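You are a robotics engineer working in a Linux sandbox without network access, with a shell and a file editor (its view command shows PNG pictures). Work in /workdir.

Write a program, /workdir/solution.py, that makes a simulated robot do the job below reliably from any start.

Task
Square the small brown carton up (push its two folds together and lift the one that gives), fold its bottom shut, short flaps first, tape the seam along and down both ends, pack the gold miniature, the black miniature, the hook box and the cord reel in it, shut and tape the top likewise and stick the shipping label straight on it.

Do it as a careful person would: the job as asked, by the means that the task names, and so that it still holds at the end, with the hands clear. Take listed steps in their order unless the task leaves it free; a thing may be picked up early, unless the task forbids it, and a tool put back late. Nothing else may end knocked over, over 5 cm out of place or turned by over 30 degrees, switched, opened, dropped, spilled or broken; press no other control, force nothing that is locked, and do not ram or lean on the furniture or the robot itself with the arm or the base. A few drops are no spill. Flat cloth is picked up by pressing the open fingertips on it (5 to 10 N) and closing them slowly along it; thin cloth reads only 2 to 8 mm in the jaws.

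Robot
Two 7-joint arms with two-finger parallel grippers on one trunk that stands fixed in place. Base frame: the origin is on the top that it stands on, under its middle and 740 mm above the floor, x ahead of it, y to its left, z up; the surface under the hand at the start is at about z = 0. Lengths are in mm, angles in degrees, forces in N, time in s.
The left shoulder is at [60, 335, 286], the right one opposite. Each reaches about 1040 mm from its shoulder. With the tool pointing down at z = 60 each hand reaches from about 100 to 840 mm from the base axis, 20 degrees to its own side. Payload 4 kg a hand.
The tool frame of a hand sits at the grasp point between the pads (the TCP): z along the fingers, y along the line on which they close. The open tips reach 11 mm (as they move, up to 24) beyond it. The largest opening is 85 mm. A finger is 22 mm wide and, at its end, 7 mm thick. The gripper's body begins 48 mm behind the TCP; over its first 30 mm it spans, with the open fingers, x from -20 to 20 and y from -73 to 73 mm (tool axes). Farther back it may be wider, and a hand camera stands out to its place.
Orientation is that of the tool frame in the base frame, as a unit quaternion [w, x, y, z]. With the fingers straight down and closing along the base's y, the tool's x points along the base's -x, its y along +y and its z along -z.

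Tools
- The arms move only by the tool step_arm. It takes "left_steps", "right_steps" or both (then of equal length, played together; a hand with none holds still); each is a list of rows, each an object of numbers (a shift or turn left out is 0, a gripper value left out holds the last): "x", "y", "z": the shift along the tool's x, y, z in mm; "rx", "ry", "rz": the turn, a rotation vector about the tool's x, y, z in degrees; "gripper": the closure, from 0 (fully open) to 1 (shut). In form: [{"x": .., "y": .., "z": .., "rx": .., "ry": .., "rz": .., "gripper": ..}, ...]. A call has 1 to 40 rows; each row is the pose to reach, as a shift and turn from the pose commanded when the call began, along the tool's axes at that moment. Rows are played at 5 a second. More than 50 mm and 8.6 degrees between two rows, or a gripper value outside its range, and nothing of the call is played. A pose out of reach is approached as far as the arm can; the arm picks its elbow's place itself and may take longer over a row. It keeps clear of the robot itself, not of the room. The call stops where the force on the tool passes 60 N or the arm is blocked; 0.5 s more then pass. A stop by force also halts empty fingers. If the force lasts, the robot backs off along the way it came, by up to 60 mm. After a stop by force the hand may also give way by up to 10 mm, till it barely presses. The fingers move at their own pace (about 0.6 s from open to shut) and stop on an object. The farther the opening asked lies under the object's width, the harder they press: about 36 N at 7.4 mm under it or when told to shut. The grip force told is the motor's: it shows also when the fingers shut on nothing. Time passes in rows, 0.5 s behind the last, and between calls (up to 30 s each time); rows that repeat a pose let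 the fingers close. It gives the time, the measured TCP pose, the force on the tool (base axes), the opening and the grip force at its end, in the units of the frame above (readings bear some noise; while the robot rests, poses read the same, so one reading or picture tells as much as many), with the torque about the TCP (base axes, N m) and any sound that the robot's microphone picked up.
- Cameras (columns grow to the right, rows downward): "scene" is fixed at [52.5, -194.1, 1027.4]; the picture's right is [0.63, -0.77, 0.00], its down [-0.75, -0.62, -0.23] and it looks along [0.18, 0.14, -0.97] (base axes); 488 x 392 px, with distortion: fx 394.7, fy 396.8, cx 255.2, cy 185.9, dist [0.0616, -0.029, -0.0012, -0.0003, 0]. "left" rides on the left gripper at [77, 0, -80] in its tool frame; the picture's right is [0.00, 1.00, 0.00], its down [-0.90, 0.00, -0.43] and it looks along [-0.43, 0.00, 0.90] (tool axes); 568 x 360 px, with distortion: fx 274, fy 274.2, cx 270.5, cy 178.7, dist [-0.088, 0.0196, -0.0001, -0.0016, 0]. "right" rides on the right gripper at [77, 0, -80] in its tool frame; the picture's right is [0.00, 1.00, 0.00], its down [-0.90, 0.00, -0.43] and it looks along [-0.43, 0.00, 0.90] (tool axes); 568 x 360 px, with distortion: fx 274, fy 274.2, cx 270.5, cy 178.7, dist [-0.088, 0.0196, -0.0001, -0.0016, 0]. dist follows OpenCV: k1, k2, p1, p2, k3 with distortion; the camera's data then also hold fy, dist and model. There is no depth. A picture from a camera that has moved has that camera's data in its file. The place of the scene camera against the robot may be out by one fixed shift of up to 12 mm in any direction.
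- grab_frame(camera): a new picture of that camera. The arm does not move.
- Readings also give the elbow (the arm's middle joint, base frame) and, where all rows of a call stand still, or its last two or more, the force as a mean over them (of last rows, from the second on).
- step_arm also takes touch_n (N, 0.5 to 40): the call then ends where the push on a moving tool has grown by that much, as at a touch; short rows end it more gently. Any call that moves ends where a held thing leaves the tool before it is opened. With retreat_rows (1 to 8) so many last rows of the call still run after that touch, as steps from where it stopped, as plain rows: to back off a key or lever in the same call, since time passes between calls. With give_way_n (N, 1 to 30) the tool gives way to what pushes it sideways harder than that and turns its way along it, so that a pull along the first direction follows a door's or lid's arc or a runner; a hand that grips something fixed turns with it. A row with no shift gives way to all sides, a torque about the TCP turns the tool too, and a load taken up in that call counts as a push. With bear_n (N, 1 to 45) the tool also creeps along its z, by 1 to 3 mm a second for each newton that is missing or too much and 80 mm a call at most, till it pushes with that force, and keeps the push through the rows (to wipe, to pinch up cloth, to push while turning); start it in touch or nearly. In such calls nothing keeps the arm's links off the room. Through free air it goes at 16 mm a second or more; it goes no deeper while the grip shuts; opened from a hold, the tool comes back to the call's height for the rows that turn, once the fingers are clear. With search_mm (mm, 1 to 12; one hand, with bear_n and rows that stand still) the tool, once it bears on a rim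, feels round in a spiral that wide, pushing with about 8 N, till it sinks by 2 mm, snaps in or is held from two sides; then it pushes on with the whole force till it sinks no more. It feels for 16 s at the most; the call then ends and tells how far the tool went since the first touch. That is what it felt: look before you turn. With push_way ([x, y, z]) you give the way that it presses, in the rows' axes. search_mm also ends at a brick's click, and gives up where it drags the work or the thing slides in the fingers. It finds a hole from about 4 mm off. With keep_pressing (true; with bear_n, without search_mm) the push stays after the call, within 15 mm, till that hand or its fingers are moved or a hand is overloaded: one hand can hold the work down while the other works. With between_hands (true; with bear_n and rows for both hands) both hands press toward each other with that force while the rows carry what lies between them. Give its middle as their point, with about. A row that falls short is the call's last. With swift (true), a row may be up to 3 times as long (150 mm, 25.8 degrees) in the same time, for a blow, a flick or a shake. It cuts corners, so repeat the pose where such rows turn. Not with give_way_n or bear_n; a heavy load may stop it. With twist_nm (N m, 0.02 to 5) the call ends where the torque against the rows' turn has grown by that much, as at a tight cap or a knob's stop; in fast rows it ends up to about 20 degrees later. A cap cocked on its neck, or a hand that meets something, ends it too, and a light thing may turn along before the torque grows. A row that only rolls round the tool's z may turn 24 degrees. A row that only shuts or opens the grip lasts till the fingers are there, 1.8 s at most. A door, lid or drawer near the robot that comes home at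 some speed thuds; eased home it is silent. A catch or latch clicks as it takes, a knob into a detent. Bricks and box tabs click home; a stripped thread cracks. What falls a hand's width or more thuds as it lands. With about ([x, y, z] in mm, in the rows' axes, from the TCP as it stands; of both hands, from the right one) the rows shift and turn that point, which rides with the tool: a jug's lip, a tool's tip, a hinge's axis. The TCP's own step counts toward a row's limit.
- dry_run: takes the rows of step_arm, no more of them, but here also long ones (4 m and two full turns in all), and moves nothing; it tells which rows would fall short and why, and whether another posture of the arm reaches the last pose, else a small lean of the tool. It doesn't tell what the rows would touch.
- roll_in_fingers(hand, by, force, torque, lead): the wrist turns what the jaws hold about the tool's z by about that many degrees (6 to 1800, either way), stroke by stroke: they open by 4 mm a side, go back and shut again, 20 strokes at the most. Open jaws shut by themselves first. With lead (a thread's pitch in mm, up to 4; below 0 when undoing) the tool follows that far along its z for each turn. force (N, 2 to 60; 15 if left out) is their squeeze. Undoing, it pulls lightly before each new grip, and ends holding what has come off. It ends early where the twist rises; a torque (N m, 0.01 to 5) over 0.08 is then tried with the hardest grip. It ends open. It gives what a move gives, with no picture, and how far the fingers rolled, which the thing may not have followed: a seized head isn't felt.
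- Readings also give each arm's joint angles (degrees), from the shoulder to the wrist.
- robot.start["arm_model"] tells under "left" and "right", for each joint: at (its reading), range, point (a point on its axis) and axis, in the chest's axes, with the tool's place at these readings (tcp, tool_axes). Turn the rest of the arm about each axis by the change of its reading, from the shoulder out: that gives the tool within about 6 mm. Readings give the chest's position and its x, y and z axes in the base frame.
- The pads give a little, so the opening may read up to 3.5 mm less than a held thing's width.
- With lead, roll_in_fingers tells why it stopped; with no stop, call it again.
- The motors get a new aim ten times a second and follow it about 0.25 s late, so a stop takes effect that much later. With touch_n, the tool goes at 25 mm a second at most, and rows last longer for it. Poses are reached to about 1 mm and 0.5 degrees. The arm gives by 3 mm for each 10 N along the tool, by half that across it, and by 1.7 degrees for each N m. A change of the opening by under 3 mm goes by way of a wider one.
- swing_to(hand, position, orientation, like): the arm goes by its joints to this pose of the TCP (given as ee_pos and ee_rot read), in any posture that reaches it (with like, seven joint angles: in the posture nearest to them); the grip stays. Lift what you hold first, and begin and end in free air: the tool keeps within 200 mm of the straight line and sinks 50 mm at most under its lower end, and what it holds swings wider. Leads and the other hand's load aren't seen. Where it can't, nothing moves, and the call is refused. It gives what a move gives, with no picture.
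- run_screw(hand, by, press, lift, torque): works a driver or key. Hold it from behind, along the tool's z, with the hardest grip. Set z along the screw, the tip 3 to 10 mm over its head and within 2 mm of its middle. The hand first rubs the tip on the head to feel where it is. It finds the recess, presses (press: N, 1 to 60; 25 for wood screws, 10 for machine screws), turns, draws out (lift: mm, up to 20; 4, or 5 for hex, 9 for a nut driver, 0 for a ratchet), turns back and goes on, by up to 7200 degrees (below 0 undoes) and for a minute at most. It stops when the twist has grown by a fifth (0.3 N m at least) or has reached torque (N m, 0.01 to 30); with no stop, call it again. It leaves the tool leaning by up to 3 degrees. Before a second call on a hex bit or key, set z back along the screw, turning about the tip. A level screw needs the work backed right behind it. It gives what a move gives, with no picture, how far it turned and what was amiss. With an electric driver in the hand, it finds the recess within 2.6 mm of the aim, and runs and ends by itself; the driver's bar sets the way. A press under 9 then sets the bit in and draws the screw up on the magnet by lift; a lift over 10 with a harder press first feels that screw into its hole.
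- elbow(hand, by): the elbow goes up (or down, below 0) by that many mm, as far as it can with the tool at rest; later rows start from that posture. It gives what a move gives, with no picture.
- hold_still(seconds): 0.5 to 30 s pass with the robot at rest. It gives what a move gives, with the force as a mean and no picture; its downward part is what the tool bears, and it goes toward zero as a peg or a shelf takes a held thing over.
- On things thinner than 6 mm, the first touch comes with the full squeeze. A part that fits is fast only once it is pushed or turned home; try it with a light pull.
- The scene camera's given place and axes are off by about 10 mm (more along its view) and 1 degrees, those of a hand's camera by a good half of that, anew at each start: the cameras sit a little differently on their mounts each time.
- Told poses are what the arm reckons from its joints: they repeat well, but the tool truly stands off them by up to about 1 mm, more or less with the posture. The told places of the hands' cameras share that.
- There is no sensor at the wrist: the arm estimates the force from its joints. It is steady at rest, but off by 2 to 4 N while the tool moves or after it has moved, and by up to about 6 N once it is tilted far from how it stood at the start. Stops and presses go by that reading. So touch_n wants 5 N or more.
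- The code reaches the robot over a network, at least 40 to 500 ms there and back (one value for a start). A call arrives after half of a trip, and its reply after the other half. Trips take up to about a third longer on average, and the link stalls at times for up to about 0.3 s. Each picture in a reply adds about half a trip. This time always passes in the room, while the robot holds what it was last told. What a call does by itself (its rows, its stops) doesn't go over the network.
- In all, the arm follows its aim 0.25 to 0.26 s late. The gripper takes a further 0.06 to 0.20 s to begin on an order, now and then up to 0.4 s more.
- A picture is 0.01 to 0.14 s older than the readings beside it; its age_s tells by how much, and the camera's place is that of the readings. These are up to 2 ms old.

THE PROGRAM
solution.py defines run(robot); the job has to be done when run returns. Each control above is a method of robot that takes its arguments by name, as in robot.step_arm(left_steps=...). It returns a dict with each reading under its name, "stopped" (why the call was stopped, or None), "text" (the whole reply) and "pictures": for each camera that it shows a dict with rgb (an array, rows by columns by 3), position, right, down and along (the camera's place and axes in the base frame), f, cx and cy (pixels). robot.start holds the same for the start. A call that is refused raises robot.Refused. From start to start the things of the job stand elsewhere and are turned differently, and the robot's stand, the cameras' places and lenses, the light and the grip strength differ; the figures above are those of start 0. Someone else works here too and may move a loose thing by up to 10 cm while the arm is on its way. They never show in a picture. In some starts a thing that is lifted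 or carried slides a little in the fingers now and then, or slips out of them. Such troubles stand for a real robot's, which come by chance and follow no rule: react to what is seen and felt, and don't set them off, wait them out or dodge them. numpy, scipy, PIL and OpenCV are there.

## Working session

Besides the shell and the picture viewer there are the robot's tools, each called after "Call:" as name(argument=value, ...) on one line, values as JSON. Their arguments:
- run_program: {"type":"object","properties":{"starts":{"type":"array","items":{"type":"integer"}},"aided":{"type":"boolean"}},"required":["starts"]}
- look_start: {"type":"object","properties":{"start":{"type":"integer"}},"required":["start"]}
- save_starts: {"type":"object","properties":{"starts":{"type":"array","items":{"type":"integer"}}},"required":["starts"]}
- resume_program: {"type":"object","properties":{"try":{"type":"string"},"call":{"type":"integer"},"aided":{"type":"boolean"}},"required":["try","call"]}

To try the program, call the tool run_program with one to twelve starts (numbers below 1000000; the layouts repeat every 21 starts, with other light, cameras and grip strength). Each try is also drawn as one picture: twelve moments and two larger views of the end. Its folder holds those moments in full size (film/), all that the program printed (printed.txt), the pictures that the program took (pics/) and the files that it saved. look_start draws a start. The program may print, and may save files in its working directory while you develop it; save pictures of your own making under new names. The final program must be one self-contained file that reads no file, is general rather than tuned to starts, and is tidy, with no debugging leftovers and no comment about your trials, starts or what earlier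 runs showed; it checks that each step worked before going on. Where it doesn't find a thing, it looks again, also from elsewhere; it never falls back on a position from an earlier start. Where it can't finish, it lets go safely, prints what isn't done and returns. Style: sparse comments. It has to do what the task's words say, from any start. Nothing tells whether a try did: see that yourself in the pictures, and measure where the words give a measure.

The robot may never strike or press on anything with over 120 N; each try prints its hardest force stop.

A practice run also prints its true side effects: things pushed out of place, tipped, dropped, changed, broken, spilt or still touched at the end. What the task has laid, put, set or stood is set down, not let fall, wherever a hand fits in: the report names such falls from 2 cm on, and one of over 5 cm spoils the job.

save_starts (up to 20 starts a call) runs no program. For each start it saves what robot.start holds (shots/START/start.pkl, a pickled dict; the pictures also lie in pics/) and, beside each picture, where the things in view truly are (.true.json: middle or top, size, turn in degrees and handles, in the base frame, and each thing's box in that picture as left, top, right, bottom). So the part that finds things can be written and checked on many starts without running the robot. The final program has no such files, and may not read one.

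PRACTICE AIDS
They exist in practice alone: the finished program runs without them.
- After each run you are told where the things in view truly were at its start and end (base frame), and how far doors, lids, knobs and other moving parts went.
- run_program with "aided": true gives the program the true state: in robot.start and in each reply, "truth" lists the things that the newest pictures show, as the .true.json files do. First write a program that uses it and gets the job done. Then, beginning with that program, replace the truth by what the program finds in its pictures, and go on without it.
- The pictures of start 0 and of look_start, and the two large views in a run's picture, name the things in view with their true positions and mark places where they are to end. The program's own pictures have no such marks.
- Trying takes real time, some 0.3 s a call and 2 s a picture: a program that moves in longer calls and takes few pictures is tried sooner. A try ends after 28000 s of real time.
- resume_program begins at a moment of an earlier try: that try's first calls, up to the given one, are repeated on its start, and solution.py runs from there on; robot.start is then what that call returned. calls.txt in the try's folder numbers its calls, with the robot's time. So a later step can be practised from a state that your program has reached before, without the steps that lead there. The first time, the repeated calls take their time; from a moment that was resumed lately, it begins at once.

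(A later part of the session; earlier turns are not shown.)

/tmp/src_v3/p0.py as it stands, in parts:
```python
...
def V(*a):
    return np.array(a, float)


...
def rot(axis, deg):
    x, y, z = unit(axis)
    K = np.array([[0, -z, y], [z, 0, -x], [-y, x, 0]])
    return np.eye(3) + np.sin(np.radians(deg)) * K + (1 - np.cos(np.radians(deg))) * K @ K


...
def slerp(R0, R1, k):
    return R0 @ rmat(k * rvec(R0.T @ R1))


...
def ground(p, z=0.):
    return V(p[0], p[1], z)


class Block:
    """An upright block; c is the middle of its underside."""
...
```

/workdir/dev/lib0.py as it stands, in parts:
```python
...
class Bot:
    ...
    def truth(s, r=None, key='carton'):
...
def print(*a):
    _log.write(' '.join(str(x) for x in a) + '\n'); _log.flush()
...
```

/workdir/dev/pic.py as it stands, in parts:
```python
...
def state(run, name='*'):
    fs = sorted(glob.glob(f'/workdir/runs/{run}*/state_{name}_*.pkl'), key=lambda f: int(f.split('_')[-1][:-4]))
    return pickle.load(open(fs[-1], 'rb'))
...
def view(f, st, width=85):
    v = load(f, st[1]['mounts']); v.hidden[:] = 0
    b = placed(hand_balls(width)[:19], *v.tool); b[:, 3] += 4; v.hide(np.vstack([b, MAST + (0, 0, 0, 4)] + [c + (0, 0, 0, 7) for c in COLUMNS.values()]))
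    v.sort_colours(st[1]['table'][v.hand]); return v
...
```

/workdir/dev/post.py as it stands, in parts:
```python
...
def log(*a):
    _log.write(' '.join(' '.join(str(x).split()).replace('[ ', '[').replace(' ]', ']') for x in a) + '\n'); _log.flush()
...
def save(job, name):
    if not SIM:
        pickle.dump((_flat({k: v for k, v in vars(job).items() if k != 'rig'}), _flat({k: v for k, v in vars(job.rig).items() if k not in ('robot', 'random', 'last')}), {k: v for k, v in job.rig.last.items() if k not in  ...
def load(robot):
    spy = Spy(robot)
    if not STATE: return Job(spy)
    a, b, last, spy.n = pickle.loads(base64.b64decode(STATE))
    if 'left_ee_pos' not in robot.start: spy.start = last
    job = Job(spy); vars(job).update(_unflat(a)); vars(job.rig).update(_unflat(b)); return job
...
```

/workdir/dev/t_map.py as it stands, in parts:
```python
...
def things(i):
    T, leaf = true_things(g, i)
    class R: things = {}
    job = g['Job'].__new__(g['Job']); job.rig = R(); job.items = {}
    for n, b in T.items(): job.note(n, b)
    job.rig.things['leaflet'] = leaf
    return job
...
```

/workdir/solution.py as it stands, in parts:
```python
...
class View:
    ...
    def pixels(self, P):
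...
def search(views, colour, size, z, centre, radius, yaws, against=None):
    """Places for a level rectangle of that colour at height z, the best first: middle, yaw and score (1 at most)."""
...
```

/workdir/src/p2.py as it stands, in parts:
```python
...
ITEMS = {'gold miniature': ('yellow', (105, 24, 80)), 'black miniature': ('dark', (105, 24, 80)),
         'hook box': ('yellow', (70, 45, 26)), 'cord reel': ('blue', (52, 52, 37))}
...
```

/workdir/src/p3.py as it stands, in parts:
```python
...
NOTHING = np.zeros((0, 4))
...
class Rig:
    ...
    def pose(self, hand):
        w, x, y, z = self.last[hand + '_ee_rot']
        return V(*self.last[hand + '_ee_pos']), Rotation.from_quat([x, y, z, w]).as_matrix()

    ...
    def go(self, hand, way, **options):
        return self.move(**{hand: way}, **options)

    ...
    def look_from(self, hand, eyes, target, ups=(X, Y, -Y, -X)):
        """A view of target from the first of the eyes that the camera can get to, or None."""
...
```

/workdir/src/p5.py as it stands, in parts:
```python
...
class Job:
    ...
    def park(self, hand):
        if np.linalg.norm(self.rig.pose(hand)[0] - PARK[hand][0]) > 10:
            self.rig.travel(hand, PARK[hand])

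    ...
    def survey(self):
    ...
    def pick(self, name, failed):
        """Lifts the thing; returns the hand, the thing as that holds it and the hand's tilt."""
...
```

```bash
cd /workdir; for r in 066_start42 066_start49 066_start51; do ls runs/$r/*.pkl | xargs -n1 basename | tr '\n' ' '; echo; done; cat dev/build.py; sed -n '/== 5/,/== 6/p' runs/066_start42/log.txt | cut -c1-150 | head -40
```

```text
prep.pkl state_0_0.pkl state_1_27.pkl state_2_93.pkl state_3_112.pkl state_4_199.pkl state_5_239.pkl state_6_303.pkl state_7_386.pkl state_end_429.pkl state_tape105_341.pkl state_tape199_151.pkl 
prep.pkl state_0_0.pkl state_1_27.pkl state_2_68.pkl state_3_87.pkl state_4_170.pkl state_5_209.pkl state_6_274.pkl state_7_358.pkl state_end_400.pkl state_tape105_313.pkl state_tape199_126.pkl 
state_0_0.pkl state_1_28.pkl state_2_71.pkl state_3_91.pkl state_tape199_129.pkl 
"""build.py [final | dev [run_dir step]] [extra.py]"""
import sys, glob, base64, os
src = ''.join(open(f).read() for f in sorted(glob.glob('/workdir/src/p?.py')))
a = sys.argv[1:]
if a[0] != 'final':
    src += open('/workdir/dev/post.py').read()
    if len(a) > 2 and not a[1].endswith('.py'):
        d = glob.glob(f'/workdir/runs/{a[1]}*')[0]; f = glob.glob(f'{d}/state_{a[2]}_*.pkl')[0]
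        print(os.path.basename(d), 'call', f.split('_')[-1][:-4])
        src += f"\nSTATE = {base64.b64encode(open(f, 'rb').read())!r}\nFIRST = {a[2]!r}\n"
    if a[-1].endswith('.py'): src += open(a[-1]).read()
open('/workdir/solution.py', 'w').write(src)
== 5 pack it
241 676s park:1045 travel l [300 470 300] d [0. 0. 0.] F [0 0 -1] w 85.2 q [-31 -3 0 111 0 72 30]
244 692s pick:1610 travel r [43 154 196] d [-0.4 -0.1 0.2] F [-2 -2 0] w 85.2 q [74 20 -23 110 18 32 161]
245 picture right
T bB=90 body[130,-103,52]/90/90 fB=90 in[227,-104,8]/90 rB=90
= find_item [43.7 195.7 11.] 89.2 [105. 24. 80.] q [0.97]
246 694s pick:1617 r [44 182 120] d [0.2 -0. -0.1] F [-1 1 0] w 46.5
247 697s pick:1618 r [43 196 83] d [-0.3 -0.2 0.] F [0 -2 -1] w 46.5
T bB=90 body[130,-103,52]/90/90 fB=90 in[227,-104,8]/90 lB=90 rB=90
248 699s pick:1618 r [44 196 83] d [-0.1 -0.2 0.3] F [0 -1 -1] w 24.0
T bB=90 body[130,-103,52]/90/90 fB=90 gold miniature[43,195,51]/89/0 in[227,-104,8]/90 lB=90 rB=90
249 701s pick:1629 r [43 154 196] d [-0.2 -0.6 0.4] F [0 -1 -3] w 24.0
T bB=90 body[130,-103,52]/90/90 fB=90 gold miniature[43,154,164]/89/0 hook box[256,192,24]/89/0 in[227,-104,8]/90 rB=90
252 711s pack_one:1638 travel r [246 -146 311] d [0. -0.3 0.] F [1 -2 -1] w 24.0 q [57 6 0 103 11 88 30]
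253 713s pack_one:1639 r [246 -146 101] d [0.2 -0.1 -0.6] F [-1 -1 1] w 24.0
T W=88 bB=90 body[130,-103,52]/90/90 fB=90 gold miniature[246,-146,69]/-91/0 in[227,-104,8]/90 lB=90 rB=90
254 716s pack_one:1640 r [246 -146 80] d [0.3 0.4 1.3] F [0 0 3] w 24.0
T W=88 bB=90 body[130,-103,52]/90/90 fB=90 gold miniature[246,-145,47]/-91/0 in[227,-104,8]/90 lB=90 rB=90
255 717s pack_one:1644 r [245 -146 79] d [-0.5 0.2 0.3] F [1 -2 0] w 32.1
T W=88 bB=90 body[130,-103,52]/90/90 fB=90 in[227,-104,8]/90 lB=90 rB=90
256 720s pack_one:1645 r [236 -146 261] d [-0.2 -0.3 0.7] F [-1 0 0] w 32.1
T W=88 bB=90 body[130,-103,52]/90/90 in[227,-104,8]/90 lB=90
258 732s pick:1610 travel r [108 193 203] d [0.1 -0.2 -0.3] F [1 0 -1] w 32.1 q [96 35 20 79 -12 68 -166]
259 734s pick:1611 r [108 193 203] d [0.2 -0.3 -0.2] F [-2 -2 0] w 85.2
T bB=90 body[130,-103,52]/90/90 fB=90 in[227,-104,8]/90 rB=90
260 picture right
= find_item [111.6 203. 11.] 94.0 [105. 24. 80.] q [0.5]
261 736s pick:1617 r [111 203 123] d [-0.5 0.1 -0.1] F [-1 -1 -1] w 46.5
262 739s pick:1618 r [111 203 83] d [-0.3 -0. 0.1] F [1 -2 0] w 46.5
263 740s pick:1618 r [111 203 83] d [-0.4 -0.2 -0.1] F [1 -1 0] w 24.0
264 742s pick:1629 r [112 203 204] d [0.2 -0.1 0.6] F [-1 1 -2] w 24.0
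T bB=90 black miniature[112,203,172]/94/0 body[130,-103,52]/90/90 fB=90 in[227,-104,8]/90 rB=90
266 755s pack_one:1638 travel r [206 -146 311] d [0. -0.3 -0.4] F [0 -1 -2] w 24.0 q [52 -9 0 114 0 75 38]
267 757s pack_one:1639 r [207 -146 102] d [0.3 -0.4 -0.2] F [0 0 -1] w 24.0
T W=88 bB=90 black miniature[207,-146,70]/-91/0 body[130,-103,52]/90/90 fB=90 in[227,-104,8]/90 lB=90 rB=90
268 760s pack_one:1640 r [207 -146 79] d [0.1 0. 0.5] F [-1 0 0] w 24.0
T W=88 bB=90 black miniature[207,-146,47]/-91/0 body[130,-103,52]/90/90 fB=90 in[227,-104,8]/90 lB=90 rB=90
269 762s pack_one:1644 r [207 -146 79] d [0.1 0.1 0.4] F [0 0 0] w 32.1
T W=88 bB=90 black miniature[206,-146,47]/-91/0 body[130,-103,52]/90/90 fB=90 gold miniature[247,-145,48]/-91/2 in[227,-104,8]/90 lB=90 rB=90
270 764s pack_one:1645 r [216 -146 260] d [-0.6 -0.5 0.4] F [1 -2 -2] w 32.1
```

```bash
cd /workdir; cat > /tmp/x_drop.py <<'E'

def custom(job, rig):
    rng = np.random.default_rng(int(abs(rig.pose('left')[0].sum() * 100)))
    job.survey(); save(job, 'surv')
    job.box = Block((235, -100, 0), 0, (197, 228, 199))
    for name in ITEMS:
        try: hand, item, tilt = job.pick(name, [])
        except Trouble as e: log('skip', name, e); continue
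        p, R = rig.aim[hand]
        k = rng.uniform(0, 1)
        to = V(p[0] + rng.uniform(-40, 60), p[1] + k * (70 - p[1]), p[2] + 130 * k)
        R2 = rot(Z, rng.uniform(-25, 25)) @ R
        rig.load[hand] = NOTHING
        try:
            rig.go(hand, [(p + .7 * (to - p) + 1e-3, slerp(R, R2, .7)), (to, R2, 60)], v=15, hold=3)
            rig.go(hand, (ground(to, 300), R2, 85))
            job.park('right')
            near = ground(to)
            log('DROP', name, to)
            for x, y, z in ((90, 0, 400), (150, -110, 370), (150, 110, 370)):
                rig.look_from('left', [V(near[0] + x + more, near[1] + y, z) for more in (0, 70, 140)], near)
        except Trouble as e: log('TROUBLE', e)
        rig.things.pop(name, None)
E
python3 dev/build.py dev /tmp/x_drop.py
```

```text
(no output)
```

Call:
run_program(starts=[0,1,2,3,4,5,6,7], aided=true)

```text
start 0: the program ran to its end; ended at 258 s after 101 calls; force stops 0; side effects: parcel hooks was dropped, not set down; picture: runs/069_start0/film.png
truly, at the start (base frame, mm): gold miniature middle [44.0, 195.0, 51.0], turned 89.0 degrees; small brown carton inside top [88.0, -98.0, 99.0], turned -98.0 degrees; black miniature middle [109.0, 194.0, 51.0], turned 89.0 degrees; hook box middle [257.0, 192.0, 24.0], turned 89.0 degrees; cord reel middle [178.0, 193.0, 30.0], turned 89.0 degrees; shipping label middle [312.0, -312.0, 75.0], turned -86.0 degrees; blue team shirt middle [654.0, 220.0, 31.0], its own corners (two of the hem, then the upper outer ends) [[686.0, 232.0, 9.0], [660.0, 238.0, 1.0], [596.0, 307.0, 1.0], [681.0, 121.0, 2.0]], the middle of its top edge [610.0, 204.0, 2.0], 21% lying open; carton leaflet middle [583.0, -138.0, 133.0], turned -88.0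 degrees; label feeder middle [338.0, -310.0, 38.0], turned -86.0 degrees; order board middle [154.0, 194.0, 6.0], turned 89.0 degrees; small brown carton left top flap middle [228.0, -102.0, 9.0], turned to 0.0 degrees (shut 90.0, open 0.0); small brown carton front top flap middle [230.0, -117.0, 2.0], turned to 0.0 degrees (shut 90.0, open 0.0); small brown carton back top flap middle [205.0, -306.0, 12.0], turned to 0.0 degrees (shut 90.0, open 0.0)
truly, at the end (base frame, mm): small brown carton middle [132.0, -104.0, 2.0], turned -98.0 degrees; gold miniature middle [-35.0, 115.0, 12.0], turned 90.0 degrees; small brown carton inside top [88.0, -98.0, 99.0], turned -98.0 degrees; black miniature middle [79.0, 190.0, 23.0], turned 93.0 degrees; hook box middle [236.0, 138.0, 24.0], turned 76.0 degrees; cord reel middle [154.0, 160.0, 30.0], turned 97.0 degrees; shipping label middle [312.0, -312.0, 75.0], turned -86.0 degrees; order board middle [154.0, 194.0, 6.0], turned 89.0 degrees; label feeder middle [338.0, -310.0, 38.0], turned -86.0 degrees; red tape gun middle [138.0, -496.0, 29.0], turned 6.0 degrees; small brown carton back top flap middle [205.0, -306.0, 12.0], turned to 0.0 degrees (shut 90.0, open 0.0); small brown carton back wall middle [107.0, -292.0, 12.0], turned to 178.0 degrees (shut 90.0, open 0.0); small brown carton front top flap middle [230.0, -117.0, 2.0], turned to 0.0 degrees (shut 90.0, open 0.0); small brown carton left top flap middle [228.0, -102.0, 9.0], turned to 0.0 degrees (shut 90.0, open 0.0); small brown carton left wall middle [134.0, -89.0, 9.0], turned to 2.0 degrees (shut 90.0, open 0.0); small brown carton back bottom flap middle [9.0, -279.0, 12.0], turned to 0.0 degrees (shut 90.0, open 0.0)
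truly, parts that move: small brown carton left top flap turns from 90 (shut) to 0 (open) degrees: 0 at the start, 0 to 0 on the way, 0 at the end; small brown carton front top flap turns from 90 (shut) to 0 (open) degrees: 0 at the start, 0 to 0 on the way, 0 at the end; small brown carton back top flap turns from 90 (shut) to 0 (open) degrees: 0 at the start, 0 to 0 on the way, 0 at the end; small brown carton back wall turns from 90 (shut) to 0 (open) degrees: 178 at the start, 178 to 178 on the way, 178 at the end; small brown carton back bottom flap turns from 90 (shut) to 0 (open) degrees: 0 at the start, 0 to 0 on the way, 0 at the end; small brown carton left wall turns from 90 (shut) to 0 (open) degrees: 2 at the start, 2 to 2 on the way, 2 at the end; small brown carton left bottom flap turns from 90 (shut) to 0 (open) degrees: 0 at the start, 0 to 0 on the way, 0 at the end; small brown carton front bottom flap turns from 90 (shut) to 0 (open) degrees: 0 at the start, 0 to 0 on the way, 0 at the end

start 1: the program ran to its end; ended at 168 s after 76 calls; force stops 0; side effects: parcel gilt was dropped, not set down; picture: runs/069_start1/film.png
truly, at the start (base frame, mm): small brown carton middle [163.0, -64.0, 2.0], turned -99.0 degrees; gold miniature middle [495.0, 265.0, 51.0], turned -71.0 degrees; small brown carton inside top [119.0, -57.0, 99.0], turned -99.0 degrees; black miniature middle [433.0, 243.0, 51.0], turned -71.0 degrees; hook box middle [294.0, 194.0, 24.0], turned -71.0 degrees; cord reel middle [368.0, 220.0, 30.0], turned -71.0 degrees; shipping label middle [323.0, -316.0, 75.0], turned -99.0 degrees; carton leaflet middle [578.0, -120.0, 133.0], turned -85.0 degrees; label feeder middle [349.0, -320.0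, 38.0], turned -99.0 degrees; small brown carton left top flap middle [260.0, -64.0, 9.0], turned to 0.0 degrees (shut 90.0, open 0.0); small brown carton front top flap middle [261.0, -80.0, 2.0], turned to 0.0 degrees (shut 90.0, open 0.0); small brown carton back top flap middle [231.0, -267.0, 12.0], turned to 0.0 degrees (shut 90.0, open 0.0); order board middle [391.0, 228.0, 6.0], turned -71.0 degrees; small brown carton left wall middle [166.0, -49.0, 9.0], turned to 2.0 degrees (shut 90.0, open 0.0); small brown carton back wall middle [133.0, -252.0, 12.0], turned to 178.0 degrees (shut 90.0, open 0.0)
truly, at the end (base frame, mm): small brown carton middle [163.0, -64.0, 2.0], turned -99.0 degrees; gold miniature middle [559.0, 215.0, 24.0], turned -87.0 degrees; small brown carton inside top [119.0, -57.0, 99.0], turned -99.0 degrees; black miniature middle [402.0, 225.0, 52.0], turned -83.0 degrees; hook box middle [284.0, 194.0, 24.0], turned -73.0 degrees; cord reel middle [365.0, 220.0, 30.0], turned -71.0 degrees; shipping label middle [323.0, -316.0, 75.0], turned -99.0 degrees; order board middle [391.0, 228.0, 6.0], turned -71.0 degrees; label feeder middle [349.0, -320.0, 38.0], turned -99.0 degrees; blue team shirt middle [655.0, 220.0, 29.0], its own corners (two of the hem, then the upper outer ends) [[686.0, 232.0, 8.0], [660.0, 239.0, 1.0], [596.0, 307.0, 1.0], [681.0, 121.0, 2.0]], the middle of its top edge [610.0, 203.0, 2.0], 22% lying open; red tape gun middle [182.0, -506.0, 29.0], turned 0.0 degrees; small brown carton left top flap middle [260.0, -64.0, 9.0], turned to 0.0 degrees (shut 90.0, open 0.0); small brown carton back top flap middle [231.0, -267.0, 12.0], turned to 0.0 degrees (shut 90.0, open 0.0); small brown carton front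 top flap middle [261.0, -80.0, 2.0], turned to 0.0 degrees (shut 90.0, open 0.0); small brown carton left wall middle [166.0, -49.0, 9.0], turned to 2.0 degrees (shut 90.0, open 0.0); small brown carton back wall middle [133.0, -252.0, 12.0], turned to 178.0 degrees (shut 90.0, open 0.0)
truly, parts that move: small brown carton left top flap turns from 90 (shut) to 0 (open) degrees: 0 at the start, 0 to 0 on the way, 0 at the end; small brown carton front top flap turns from 90 (shut) to 0 (open) degrees: 0 at the start, 0 to 0 on the way, 0 at the end; small brown carton back top flap turns from 90 (shut) to 0 (open) degrees: 0 at the start, 0 to 0 on the way, 0 at the end; small brown carton left wall turns from 90 (shut) to 0 (open) degrees: 2 at the start, 2 to 2 on the way, 2 at the end; small brown carton back wall turns from 90 (shut) to 0 (open) degrees: 178 at the start, 178 to 178 on the way, 178 at the end; small brown carton back bottom flap turns from 90 (shut) to 0 (open) degrees: 0 at the start, 0 to 0 on the way, 0 at the end; small brown carton left bottom flap turns from 90 (shut) to 0 (open) degrees: 0 at the start, 0 to 0 on the way, 0 at the end; small brown carton front bottom flap turns from 90 (shut) to 0 (open) degrees: 0 at the start, 0 to 0 on the way, 0 at the end

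start 2: the program ran to its end; ended at 193 s after 84 calls; force stops 0; side effects: parcel gilt was dropped, not set down; parcel hooks was dropped, not set down; parcel cord was dropped, not set down; picture: runs/069_start2/film.png
truly, at the start (base frame, mm): gold miniature middle [409.0, 155.0, 51.0], turned -95.0 degrees; small brown carton inside top [108.0, -86.0, 99.0], turned -100.0 degrees; black miniature middle [344.0, 161.0, 51.0], turned -95.0 degrees; hook box middle [197.0, 175.0, 24.0], turned -95.0 degrees; cord reel middle [275.0, 168.0, 30.0], turned -95.0 degrees; shipping label middle [323.0, -306.0, 75.0], turned -92.0 degrees; carton leaflet middle [559.0, -202.0, 133.0], turned -97.0 degrees; label feeder middle [349.0, -307.0, 38.0], turned -92.0 degrees; blue team shirt middle [654.0, 221.0, 31.0], its own corners (two of the hem, then the upper outer ends) [[686.0, 232.0, 9.0], [660.0, 239.0, 1.0], [596.0, 307.0, 1.0], [681.0, 121.0, 2.0]], the middle of its top edge [610.0, 204.0, 2.0], 21% lying open; small brown carton left top flap middle [248.0, -95.0, 9.0], turned to 0.0 degrees (shut 90.0, open 0.0); small brown carton front top flap middle [249.0, -110.0, 2.0], turned to 0.0 degrees (shut 90.0, open 0.0); order board middle [299.0, 165.0, 6.0], turned -95.0 degrees; small brown carton back top flap middle [217.0, -297.0, 12.0], turned to 0.0 degrees (shut 90.0, open 0.0); small brown carton left wall middle [154.0, -79.0, 9.0], turned to 2.0 degrees (shut 90.0, open 0.0); small brown carton back wall middle [120.0, -281.0, 12.0], turned to 178.0 degrees (shut 90.0, open 0.0)
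truly, at the end (base frame, mm): small brown carton middle [152.0, -94.0, 2.0], turned -100.0 degrees; gold miniature middle [384.0, 100.0, 51.0], turned -77.0 degrees; small brown carton inside top [108.0, -86.0, 99.0], turned -100.0 degrees; black miniature middle [344.0, 161.0, 51.0], turned -95.0 degrees; hook box middle [223.0, 121.0, 24.0], turned -93.0 degrees; cord reel middle [357.0, 36.0, 26.0], turned -176.0 degrees; shipping label middle [323.0, -306.0, 75.0], turned -92.0 degrees; order board middle [299.0, 165.0, 6.0], turned -95.0 degrees; label feeder middle [349.0, -307.0, 38.0], turned -92.0 degrees; red tape gun middle [188.0, -492.0, 29.0], turned 7.0 degrees; small brown carton back top flap middle [217.0, -297.0, 12.0], turned to 0.0 degrees (shut 90.0, open 0.0); blue team shirt middle [654.0, 221.0, 31.0], its own corners (two of the hem, then the upper outer ends) [[686.0, 232.0, 9.0], [660.0, 239.0, 1.0], [596.0, 307.0, 1.0], [681.0, 121.0, 2.0]], the middle of its top edge [610.0, 204.0, 2.0], 21% lying open; small brown carton back wall middle [120.0, -281.0, 12.0], turned to 178.0 degrees (shut 90.0, open 0.0); carton leaflet middle [559.0, -202.0, 133.0], turned -97.0 degrees; small brown carton left top flap middle [248.0, -95.0, 9.0], turned to 0.0 degrees (shut 90.0, open 0.0); small brown carton front top flap middle [249.0, -110.0, 2.0], turned to 0.0 degrees (shut 90.0, open 0.0)
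truly, parts that move: small brown carton left top flap turns from 90 (shut) to 0 (open) degrees: 0 at the start, 0 to 0 on the way, 0 at the end; small brown carton front top flap turns from 90 (shut) to 0 (open) degrees: 0 at the start, 0 to 0 on the way, 0 at the end; small brown carton back top flap turns from 90 (shut) to 0 (open) degrees: 0 at the start, 0 to 0 on the way, 0 at the end; small brown carton left wall turns from 90 (shut) to 0 (open) degrees: 2 at the start, 2 to 2 on the way, 2 at the end; small brown carton back wall turns from 90 (shut) to 0 (open) degrees: 178 at the start, 178 to 178 on the way, 178 at the end; small brown carton back bottom flap turns from 90 (shut) to 0 (open) degrees: 0 at the start, 0 to 0 on the way, 0 at the end; small brown carton left bottom flap turns from 90 (shut) to 0 (open) degrees: 0 at the start, 0 to 0 on the way, 0 at the end; small brown carton front bottom flap turns from 90 (shut) to 0 (open) degrees: 0 at the start, 0 to 0 on the way, 0 at the end

start 3: the program ran to its end; ended at 222 s after 97 calls; force stops 0; side effects: parcel black was dropped, not set down; parcel cord was dropped, not set down; parcel hooks was dropped, not set down; picture: runs/069_start3/film.png
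truly, at the start (base frame, mm): small brown carton middle [164.0, -89.0, 2.0], turned -121.0 degrees; gold miniature middle [233.0, 102.0, 51.0], turned -180.0 degrees; small brown carton inside top [126.0, -66.0, 99.0], turned -121.0 degrees; black miniature middle [232.0, 167.0, 51.0], turned -180.0 degrees; hook box middle [231.0, 315.0, 24.0], turned -180.0 degrees; cord reel middle [232.0, 236.0, 30.0], turned -180.0 degrees; shipping label middle [323.0, -329.0, 75.0], turned -88.0 degrees; carton leaflet middle [575.0, -177.0, 133.0], turned -82.0 degrees; small brown carton left top flap middle [253.0, -125.0, 9.0], turned to 0.0 degrees (shut 90.0, open 0.0); small brown carton front top flap middle [249.0, -140.0, 2.0], turned to 0.0 degrees (shut 90.0, open 0.0); order board middle [232.0, 212.0, 6.0], turned -180.0 degrees; label feeder middle [349.0, -328.0, 38.0], turned -88.0 degrees; small brown carton left wall middle [172.0, -76.0, 9.0], turned to 2.0 degrees (shut 90.0, open 0.0); blue team shirt middle [654.0, 221.0, 31.0], its own corners (two of the hem, then the upper outer ends) [[686.0, 232.0, 9.0], [660.0, 239.0, 1.0], [596.0, 307.0, 1.0], [681.0, 121.0, 2.0]], the middle of its top edge [610.0, 204.0, 2.0], 21% lying open; small brown carton back top flap middle [151.0, -303.0, 12.0], turned to 0.0 degrees (shut 90.0, open 0.0)
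truly, at the end (base frame, mm): small brown carton middle [164.0, -89.0, 2.0], turned -121.0 degrees; gold miniature middle [266.0, 98.0, 51.0], turned -161.0 degrees; small brown carton inside top [126.0, -66.0, 99.0], turned -121.0 degrees; black miniature middle [215.0, 139.0, 51.0], turned 159.0 degrees; hook box middle [246.0, 167.0, 24.0], turned 157.0 degrees; cord reel middle [489.0, 344.0, 26.0], turned -16.0 degrees; shipping label middle [323.0, -329.0, 75.0], turned -88.0 degrees; order board middle [232.0, 212.0, 6.0], turned -180.0 degrees; label feeder middle [349.0, -328.0, 38.0], turned -88.0 degrees; red tape gun middle [146.0, -528.0, 29.0], turned -5.0 degrees; small brown carton back top flap middle [151.0, -303.0, 12.0], turned to 0.0 degrees (shut 90.0, open 0.0); blue team shirt middle [654.0, 221.0, 31.0], its own corners (two of the hem, then the upper outer ends) [[686.0, 232.0, 9.0], [660.0, 239.0, 1.0], [596.0, 307.0, 1.0], [681.0, 121.0, 2.0]], the middle of its top edge [610.0, 204.0, 2.0], 21% lying open; small brown carton front top flap middle [249.0, -140.0, 2.0], turned to 0.0 degrees (shut 90.0, open 0.0); small brown carton back wall middle [66.0, -252.0, 12.0], turned to 178.0 degrees (shut 90.0, open 0.0); small brown carton left top flap middle [253.0, -125.0, 9.0], turned to 0.0 degrees (shut 90.0, open 0.0); carton leaflet middle [575.0, -177.0, 133.0], turned -82.0 degrees
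truly, parts that move: small brown carton left top flap turns from 90 (shut) to 0 (open) degrees: 0 at the start, 0 to 0 on the way, 0 at the end; small brown carton front top flap turns from 90 (shut) to 0 (open) degrees: 0 at the start, 0 to 0 on the way, 0 at the end; small brown carton left wall turns from 90 (shut) to 0 (open) degrees: 2 at the start, 2 to 2 on the way, 2 at the end; small brown carton back top flap turns from 90 (shut) to 0 (open) degrees: 0 at the start, 0 to 0 on the way, 0 at the end; small brown carton back wall turns from 90 (shut) to 0 (open) degrees: 178 at the start, 178 to 178 on the way, 178 at the end; small brown carton left bottom flap turns from 90 (shut) to 0 (open) degrees: 0 at the start, 0 to 0 on the way, 0 at the end; small brown carton front bottom flap turns from 90 (shut) to 0 (open) degrees: 0 at the start, 0 to 0 on the way, 0 at the end; small brown carton right top flap turns from 90 (shut) to 0 (open) degrees: -0 at the start, -0 to -0 on the way, -0 at the end

start 4: the program ran to its end; ended at 176 s after 85 calls; force stops 0; side effects: parcel black was dropped, not set down; parcel cord was dropped, not set down; parcel gilt was dropped, not set down; picture: runs/069_start4/film.png
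truly, at the start (base frame, mm): gold miniature middle [329.0, 290.0, 51.0], turned -14.0 degrees; small brown carton inside top [112.0, -97.0, 99.0], turned -93.0 degrees; black miniature middle [314.0, 227.0, 51.0], turned -14.0 degrees; hook box middle [279.0, 83.0, 24.0], turned -14.0 degrees; cord reel middle [298.0, 160.0, 30.0], turned -14.0 degrees; shipping label middle [339.0, -307.0, 75.0], turned -91.0 degrees; carton leaflet middle [583.0, -163.0, 133.0], turned -87.0 degrees; label feeder middle [365.0, -308.0, 38.0], turned -91.0 degrees; order board middle [304.0, 183.0, 6.0], turned -14.0 degrees; blue team shirt middle [654.0, 221.0, 31.0], its own corners (two of the hem, then the upper outer ends) [[686.0, 232.0, 9.0], [660.0, 239.0, 1.0], [596.0, 307.0, 1.0], [681.0, 121.0, 2.0]], the middle of its top edge [610.0, 204.0, 2.0], 21% lying open; small brown carton back top flap middle [246.0, -294.0, 12.0], turned to 0.0 degrees (shut 90.0, open 0.0); small brown carton left top flap middle [252.0, -89.0, 9.0], turned to 0.0 degrees (shut 90.0, open 0.0); small brown carton front top flap middle [255.0, -105.0, 2.0], turned to 0.0 degrees (shut 90.0, open 0.0); small brown carton left wall middle [157.0, -84.0, 9.0], turned to 2.0 degrees (shut 90.0, open 0.0); small brown carton back wall middle [147.0, -289.0, 12.0], turned to 178.0 degrees (shut 90.0, open 0.0)
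truly, at the end (base frame, mm): small brown carton middle [156.0, -100.0, 2.0], turned -93.0 degrees; gold miniature middle [235.0, 384.0, 12.0], turned 131.0 degrees; small brown carton inside top [112.0, -98.0, 99.0], turned -93.0 degrees; black miniature middle [176.0, -29.0, 21.0], turned -23.0 degrees; hook box middle [271.0, 81.0, 24.0], turned -36.0 degrees; cord reel middle [431.0, 170.0, 19.0], turned -110.0 degrees; shipping label middle [339.0, -307.0, 75.0], turned -91.0 degrees; order board middle [304.0, 183.0, 6.0], turned -14.0 degrees; label feeder middle [365.0, -308.0, 38.0], turned -91.0 degrees; red tape gun middle [181.0, -483.0, 29.0], turned 6.0 degrees; small brown carton back top flap middle [245.0, -295.0, 12.0], turned to 0.0 degrees (shut 90.0, open 0.0); blue team shirt middle [654.0, 221.0, 31.0], its own corners (two of the hem, then the upper outer ends) [[686.0, 232.0, 9.0], [660.0, 239.0, 1.0], [596.0, 307.0, 1.0], [681.0, 121.0, 2.0]], the middle of its top edge [610.0, 204.0, 2.0], 21% lying open; small brown carton back wall middle [147.0, -290.0, 12.0], turned to 178.0 degrees (shut 90.0, open 0.0); small brown carton left top flap middle [252.0, -90.0, 9.0], turned to 0.3 degrees (shut 90.0, open 0.0); carton leaflet middle [583.0, -163.0, 133.0], turned -87.0 degrees; small brown carton front top flap middle [255.0, -105.0, 2.0], turned to 0.0 degrees (shut 90.0, open 0.0)
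truly, parts that move: small brown carton back top flap turns from 90 (shut) to 0 (open) degrees: 0 at the start, 0 to 0 on the way, 0 at the end; small brown carton left top flap turns from 90 (shut) to 0 (open) degrees: 0 at the start, 0 to 0.3 on the way, 0.3 at the end; small brown carton front top flap turns from 90 (shut) to 0 (open) degrees: 0 at the start, 0 to 0 on the way, 0 at the end; small brown carton left wall turns from 90 (shut) to 0 (open) degrees: 2 at the start, 2 to 2 on the way, 2 at the end; small brown carton back wall turns from 90 (shut) to 0 (open) degrees: 178 at the start, 178 to 178 on the way, 178 at the end; small brown carton back bottom flap turns from 90 (shut) to 0 (open) degrees: 0 at the start, 0 to 0 on the way, 0 at the end; small brown carton left bottom flap turns from 90 (shut) to 0 (open) degrees: 0 at the start, 0 to 0 on the way, -0 at the end; small brown carton right top flap turns from 90 (shut) to 0 (open) degrees: -0 at the start, -0 to -0 on the way, -0 at the end

start 5: the program ran to its end; ended at 192 s after 78 calls; force stops 0; side effects: parcel gilt was dropped, not set down; parcel hooks was dropped, not set down; picture: runs/069_start5/film.png
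truly, at the start (base frame, mm): gold miniature middle [305.0, 116.0, 51.0], turned -150.0 degrees; small brown carton inside top [70.0, -71.0, 99.0], turned -90.0 degrees; black miniature middle [273.0, 173.0, 51.0], turned -150.0 degrees; hook box middle [200.0, 302.0, 24.0], turned -150.0 degrees; cord reel middle [239.0, 233.0, 30.0], turned -150.0 degrees; shipping label middle [339.0, -346.0, 75.0], turned -90.0 degrees; carton leaflet middle [540.0, -166.0, 133.0], turned -90.0 degrees; order board middle [251.0, 212.0, 6.0], turned -150.0 degrees; label feeder middle [365.0, -346.0, 38.0], turned -90.0 degrees; blue team shirt middle [654.0, 221.0, 31.0], its own corners (two of the hem, then the upper outer ends) [[686.0, 232.0, 9.0], [660.0, 239.0, 1.0], [596.0, 307.0, 1.0], [681.0, 121.0, 2.0]], the middle of its top edge [610.0, 204.0, 2.0], 21% lying open; small brown carton left top flap middle [210.0, -56.0, 9.0], turned to 0.0 degrees (shut 90.0, open 0.0); small brown carton front top flap middle [214.0, -71.0, 2.0], turned to 0.0 degrees (shut 90.0, open 0.0); small brown carton back top flap middle [214.0, -261.0, 12.0], turned to 0.0 degrees (shut 90.0, open 0.0)
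truly, at the end (base frame, mm): small brown carton middle [115.0, -71.0, 2.0], turned -90.0 degrees; gold miniature middle [285.0, 85.0, 51.0], turned -145.0 degrees; small brown carton inside top [70.0, -71.0, 99.0], turned -90.0 degrees; black miniature middle [253.0, 164.0, 51.0], turned -160.0 degrees; hook box middle [173.0, 162.0, 32.0], turned -131.0 degrees; cord reel middle [262.0, 253.0, 30.0], turned -163.0 degrees; shipping label middle [339.0, -346.0, 75.0], turned -90.0 degrees; order board middle [251.0, 212.0, 6.0], turned -150.0 degrees; small brown carton left top flap middle [210.0, -56.0, 9.0], turned to 0.0 degrees (shut 90.0, open 0.0); small brown carton front top flap middle [214.0, -71.0, 2.0], turned to 0.0 degrees (shut 90.0, open 0.0); small brown carton left wall middle [115.0, -56.0, 9.0], turned to 2.0 degrees (shut 90.0, open 0.0); small brown carton left bottom flap middle [20.0, -56.0, 9.0], turned to 0.0 degrees (shut 90.0, open 0.0); small brown carton front bottom flap middle [16.0, -71.0, 2.0], turned to 0.0 degrees (shut 90.0, open 0.0); blue team shirt middle [654.0, 221.0, 31.0], its own corners (two of the hem, then the upper outer ends) [[686.0, 232.0, 9.0], [660.0, 239.0, 1.0], [596.0, 307.0, 1.0], [681.0, 121.0, 2.0]], the middle of its top edge [610.0, 204.0, 2.0], 21% lying open
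truly, parts that move: small brown carton left top flap turns from 90 (shut) to 0 (open) degrees: 0 at the start, 0 to 0 on the way, 0 at the end; small brown carton front top flap turns from 90 (shut) to 0 (open) degrees: 0 at the start, 0 to 0 on the way, 0 at the end; small brown carton back top flap turns from 90 (shut) to 0 (open) degrees: 0 at the start, 0 to 0 on the way, 0 at the end; small brown carton back wall turns from 90 (shut) to 0 (open) degrees: 178 at the start, 178 to 178 on the way, 178 at the end; small brown carton back bottom flap turns from 90 (shut) to 0 (open) degrees: 0 at the start, 0 to 0 on the way, 0 at the end; small brown carton left wall turns from 90 (shut) to 0 (open) degrees: 2 at the start, 2 to 2 on the way, 2 at the end; small brown carton right top flap turns from 90 (shut) to 0 (open) degrees: -0 at the start, -0 to -0 on the way, -0 at the end; small brown carton right wall turns from 90 (shut) to 0 (open) degrees: 2 at the start, 2 to 2 on the way, 2 at the end

start 6: the program ran to its end; ended at 201 s after 92 calls; force stops 0; side effects: parcel gilt was dropped, not set down; picture: runs/069_start6/film.png
truly, at the start (base frame, mm): gold miniature middle [355.0, 199.0, 51.0], turned -93.0 degrees; small brown carton inside top [103.0, -129.0, 99.0], turned -101.0 degrees; black miniature middle [290.0, 203.0, 51.0], turned -93.0 degrees; hook box middle [143.0, 211.0, 24.0], turned -93.0 degrees; cord reel middle [222.0, 207.0, 30.0], turned -93.0 degrees; shipping label middle [317.0, -354.0, 75.0], turned -102.0 degrees; carton leaflet middle [538.0, -243.0, 133.0], turned -94.0 degrees; blue team shirt middle [654.0, 170.0, 31.0], its own corners (two of the hem, then the upper outer ends)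 [[686.0, 182.0, 9.0], [660.0, 188.0, 1.0], [596.0, 257.0, 1.0], [681.0, 71.0, 2.0]], the middle of its top edge [610.0, 154.0, 2.0], 21% lying open; label feeder middle [342.0, -360.0, 38.0], turned -102.0 degrees; order board middle [246.0, 205.0, 6.0], turned -93.0 degrees; small brown carton left top flap middle [243.0, -140.0, 9.0], turned to 0.0 degrees (shut 90.0, open 0.0); small brown carton front top flap middle [244.0, -156.0, 2.0], turned to 0.0 degrees (shut 90.0, open 0.0); small brown carton back top flap middle [208.0, -342.0, 12.0], turned to 0.0 degrees (shut 90.0, open 0.0)
truly, at the end (base frame, mm): small brown carton middle [147.0, -137.0, 2.0], turned -101.0 degrees; gold miniature middle [358.0, 94.0, 18.0], turned -100.0 degrees; small brown carton inside top [103.0, -129.0, 99.0], turned -101.0 degrees; black miniature middle [320.0, 172.0, 41.0], turned -119.0 degrees; hook box middle [158.0, 196.0, 34.0], turned -67.0 degrees; cord reel middle [219.0, 204.0, 37.0], turned -117.0 degrees; shipping label middle [317.0, -354.0, 75.0], turned -102.0 degrees; label feeder middle [342.0, -360.0, 38.0], turned -102.0 degrees; order board middle [246.0, 205.0, 6.0], turned -93.0 degrees; red tape gun middle [211.0, -525.0, 29.0], turned -2.0 degrees; small brown carton back top flap middle [208.0, -342.0, 12.0], turned to 0.0 degrees (shut 90.0, open 0.0); carton leaflet middle [538.0, -243.0, 133.0], turned -94.0 degrees; small brown carton back wall middle [111.0, -324.0, 12.0], turned to 178.0 degrees (shut 90.0, open 0.0); blue team shirt middle [654.0, 170.0, 31.0], its own corners (two of the hem, then the upper outer ends) [[686.0, 182.0, 9.0], [660.0, 188.0, 1.0], [596.0, 257.0, 1.0], [681.0, 71.0, 2.0]], the middle of its top edge [610.0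, 154.0, 2.0], 21% lying open; small brown carton front top flap middle [244.0, -156.0, 2.0], turned to 0.0 degrees (shut 90.0, open 0.0); small brown carton left top flap middle [243.0, -140.0, 9.0], turned to 0.0 degrees (shut 90.0, open 0.0)
truly, parts that move: small brown carton left top flap turns from 90 (shut) to 0 (open) degrees: 0 at the start, 0 to 0 on the way, 0 at the end; small brown carton front top flap turns from 90 (shut) to 0 (open) degrees: 0 at the start, 0 to 0 on the way, 0 at the end; small brown carton back top flap turns from 90 (shut) to 0 (open) degrees: 0 at the start, 0 to 0 on the way, 0 at the end; small brown carton back wall turns from 90 (shut) to 0 (open) degrees: 178 at the start, 178 to 178 on the way, 178 at the end; small brown carton left wall turns from 90 (shut) to 0 (open) degrees: 2 at the start, 2 to 2 on the way, 2 at the end; small brown carton back bottom flap turns from 90 (shut) to 0 (open) degrees: 0 at the start, 0 to 0 on the way, 0 at the end; small brown carton left bottom flap turns from 90 (shut) to 0 (open) degrees: 0 at the start, 0 to 0 on the way, 0 at the end; small brown carton front bottom flap turns from 90 (shut) to 0 (open) degrees: 0 at the start, 0 to 0 on the way, 0 at the end

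start 7: the program ran to its end; ended at 211 s after 95 calls; force stops 0; side effects: parcel gilt was dropped, not set down; parcel black was dropped, not set down; parcel cord was dropped, not set down; picture: runs/069_start7/film.png
truly, at the start (base frame, mm): small brown carton middle [169.0, -116.0, 2.0], turned -101.0 degrees; gold miniature middle [373.0, 191.0, 51.0], turned -75.0 degrees; small brown carton inside top [126.0, -108.0, 99.0], turned -101.0 degrees; black miniature middle [310.0, 175.0, 51.0], turned -75.0 degrees; hook box middle [167.0, 138.0, 24.0], turned -75.0 degrees; cord reel middle [243.0, 158.0, 30.0], turned -75.0 degrees; shipping label middle [338.0, -343.0, 75.0], turned -92.0 degrees; carton leaflet middle [564.0, -176.0, 133.0], turned -87.0 degrees; label feeder middle [364.0, -344.0, 38.0], turned -92.0 degrees; order board middle [266.0, 164.0, 6.0], turned -75.0 degrees; blue team shirt middle [654.0, 221.0, 31.0], its own corners (two of the hem, then the upper outer ends) [[686.0, 232.0, 9.0], [660.0, 239.0, 1.0], [596.0, 307.0, 1.0], [681.0, 121.0, 2.0]], the middle of its top edge [610.0, 204.0, 2.0], 21% lying open; small brown carton back top flap middle [231.0, -321.0, 12.0], turned to 0.0 degrees (shut 90.0, open 0.0); small brown carton front top flap middle [266.0, -135.0, 2.0], turned to 0.0 degrees (shut 90.0, open 0.0); small brown carton left top flap middle [265.0, -119.0, 9.0], turned to 0.0 degrees (shut 90.0, open 0.0)
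truly, at the end (base frame, mm): small brown carton middle [170.0, -116.0, 2.0], turned -101.0 degrees; gold miniature middle [423.0, 121.0, 20.0], turned -61.0 degrees; small brown carton inside top [126.0, -108.0, 99.0], turned -101.0 degrees; black miniature middle [285.0, -16.0, 18.0], turned 94.0 degrees; hook box middle [170.0, 133.0, 24.0], turned -87.0 degrees; cord reel middle [298.0, 63.0, 26.0], turned -169.0 degrees; shipping label middle [338.0, -343.0, 75.0], turned -92.0 degrees; order board middle [266.0, 164.0, 6.0], turned -75.0 degrees; label feeder middle [364.0, -344.0, 38.0], turned -92.0 degrees; small brown carton back top flap middle [231.0, -321.0, 12.0], turned to 0.0 degrees (shut 90.0, open 0.0); blue team shirt middle [654.0, 221.0, 31.0], its own corners (two of the hem, then the upper outer ends) [[686.0, 232.0, 9.0], [660.0, 239.0, 1.0], [596.0, 307.0, 1.0], [681.0, 121.0, 2.0]], the middle of its top edge [610.0, 204.0, 2.0], 21% lying open; red tape gun middle [125.0, -512.0, 29.0], turned 0.0 degrees; small brown carton back wall middle [134.0, -303.0, 12.0], turned to 178.0 degrees (shut 90.0, open 0.0); carton leaflet middle [564.0, -176.0, 133.0], turned -87.0 degrees; small brown carton front top flap middle [267.0, -135.0, 2.0], turned to -0.0 degrees (shut 90.0, open 0.0); small brown carton left top flap middle [266.0, -119.0, 9.0], turned to 0.3 degrees (shut 90.0, open 0.0)
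truly, parts that move: small brown carton back top flap turns from 90 (shut) to 0 (open) degrees: 0 at the start, 0 to 0 on the way, 0 at the end; small brown carton front top flap turns from 90 (shut) to 0 (open) degrees: 0 at the start, 0 to 0 on the way, -0 at the end; small brown carton left top flap turns from 90 (shut) to 0 (open) degrees: 0 at the start, 0 to 0.3 on the way, 0.3 at the end; small brown carton back wall turns from 90 (shut) to 0 (open) degrees: 178 at the start, 178 to 178 on the way, 178 at the end; small brown carton back bottom flap turns from 90 (shut) to 0 (open) degrees: 0 at the start, 0 to 0 on the way, 0 at the end; small brown carton left wall turns from 90 (shut) to 0 (open) degrees: 2 at the start, 2 to 2 on the way, 2 at the end; small brown carton left bottom flap turns from 90 (shut) to 0 (open) degrees: 0 at the start, 0 to 0 on the way, 0 at the end; small brown carton front bottom flap turns from 90 (shut) to 0 (open) degrees: 0 at the start, 0 to 0.1 on the way, 0.1 at the end
```

```bash
cd /workdir; cp /tmp/solution_068.py solution.py; cat > /tmp/drops.py <<'E'
exec(open('/workdir/dev/pic.py').read())
import re
def drops():
    out=[]
    for s in range(8):
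        run=f'069_start{s}'; d=f'/workdir/runs/{run}'
        fs=[x for x in sorted(glob.glob(d+'/pics/*t.png')) if not os.path.basename(x).startswith('000')]
        k=0; cur=None; truth={}
        for l in open(d+'/log.txt'):
            if ' picture ' in l:
                if cur and len(cur['pics'])<3: cur['pics'].append(fs[k])
                k+=1
            for m in re.finditer(r'(gold miniature|black miniature|hook box|cord reel)\[([-\d,]+)\]/([-\d]+)/([-\d]+)',l):
                truth[m[1]]=(eval('['+m[2]+']'),int(m[3]),int(m[4]))
            if l.startswith('DROP'):
                cur=dict(run=run,name=re.match(r'DROP ([a-z ]+) \[',l)[1],pics=[],to=np.array(re.search(r'\[(.*)\]',l)[1].split(),float)); out.append(cur)
            if cur and len(cur['pics'])<=3 and not cur.get('done'):
                cur['truth']=dict(truth)
                if len(cur['pics'])==3 and ' picture ' not in l: cur['done']=1
    return out
E
python3 - <<'E'
exec(open('/tmp/drops.py').read())
tiles=[]
for d in drops():
    t=d['truth'][d['name']]; print(d['run'][4:],d['name'],d['to'].round(),t,len(d['pics']))
    if 'mini' in d['name'] and t[0][2]<45:
        st=state(d['run'],'surv'); v=view(d['pics'][0],st); c=v.pixels(V(*t[0])).astype(int)
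        im=cv2.copyMakeBorder(v.rgb[...,::-1],200,200,200,200,0)[c[1]+130:c[1]+270,c[0]+130:c[0]+270]
        tiles.append(cv2.resize(im,None,fx=2,fy=2))
while len(tiles)%4: tiles.append(tiles[0]*0)
cv2.imwrite('m0.png',np.vstack([np.hstack(tiles[i:i+4]) for i in range(0,len(tiles),4)]))
E
```

```text
start0 gold miniature [  4. 123. 244.] ([-35, 115, 12], 90, 90) 3
start0 black miniature [149. 193. 205.] ([79, 190, 23], 93, 90) 3
start0 hook box [234. 135. 210.] ([236, 138, 24], 76, 0) 3
start0 cord reel [147. 153. 196.] ([154, 160, 30], 97, 0) 3
start1 gold miniature [498. 205. 244.] ([559, 215, 24], -87, 89) 3
start1 black miniature [418. 224. 219.] ([421, 226, 51], -83, 0) 3
start1 hook box [288. 194. 151.] ([284, 194, 24], -73, 0) 3
start2 gold miniature [373.  91. 302.] ([383, 101, 51], -87, 0) 3
start2 hook box [233. 126. 211.] ([223, 121, 24], -93, 0) 3
start2 cord reel [246.  93. 253.] ([357, 36, 26], -176, 90) 3
start3 gold miniature [270.  98. 220.] ([266, 99, 51], -162, 0) 3
start3 black miniature [211. 138. 242.] ([216, 142, 51], 159, 0) 3
start3 hook box [250. 214. 203.] ([246, 167, 24], 157, 180) 3
start3 cord reel [213. 136. 232.] ([489, 344, 26], -16, 90) 3
start4 gold miniature [313. 247. 229.] ([235, 384, 12], 131, 90) 3
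start4 black miniature [279. 132. 281.] ([176, -29, 21], -23, 92) 3
start4 hook box [270.  80. 177.] ([271, 81, 24], -36, 0) 3
start4 cord reel [295.  86. 261.] ([431, 170, 19], -110, 180) 3
start5 gold miniature [285.  80. 305.] ([285, 85, 51], -145, 0) 3
start5 black miniature [252. 162. 216.] ([253, 164, 51], -161, 0) 3
start5 hook box [207. 161. 234.] ([173, 162, 32], -131, 55) 3
start6 gold miniature [396.  88. 315.] ([357, 95, 19], -98, 89) 3
start6 black miniature [304. 167. 239.] ([320, 172, 41], -119, 60) 3
start6 hook box [205. 195. 158.] ([161, 197, 34], -66, 90) 3
start6 cord reel [274. 182. 178.] ([219, 204, 37], -117, 90) 3
start7 gold miniature [379.  99. 303.] ([377, 93, 47], -57, 8) 3
start7 black miniature [360.  76. 325.] ([285, -16, 18], 94, 88) 3
start7 hook box [170. 134. 157.] ([170, 133, 24], -87, 0) 3
start7 cord reel [293. 103. 235.] ([298, 63, 26], -169, 90) 3
```

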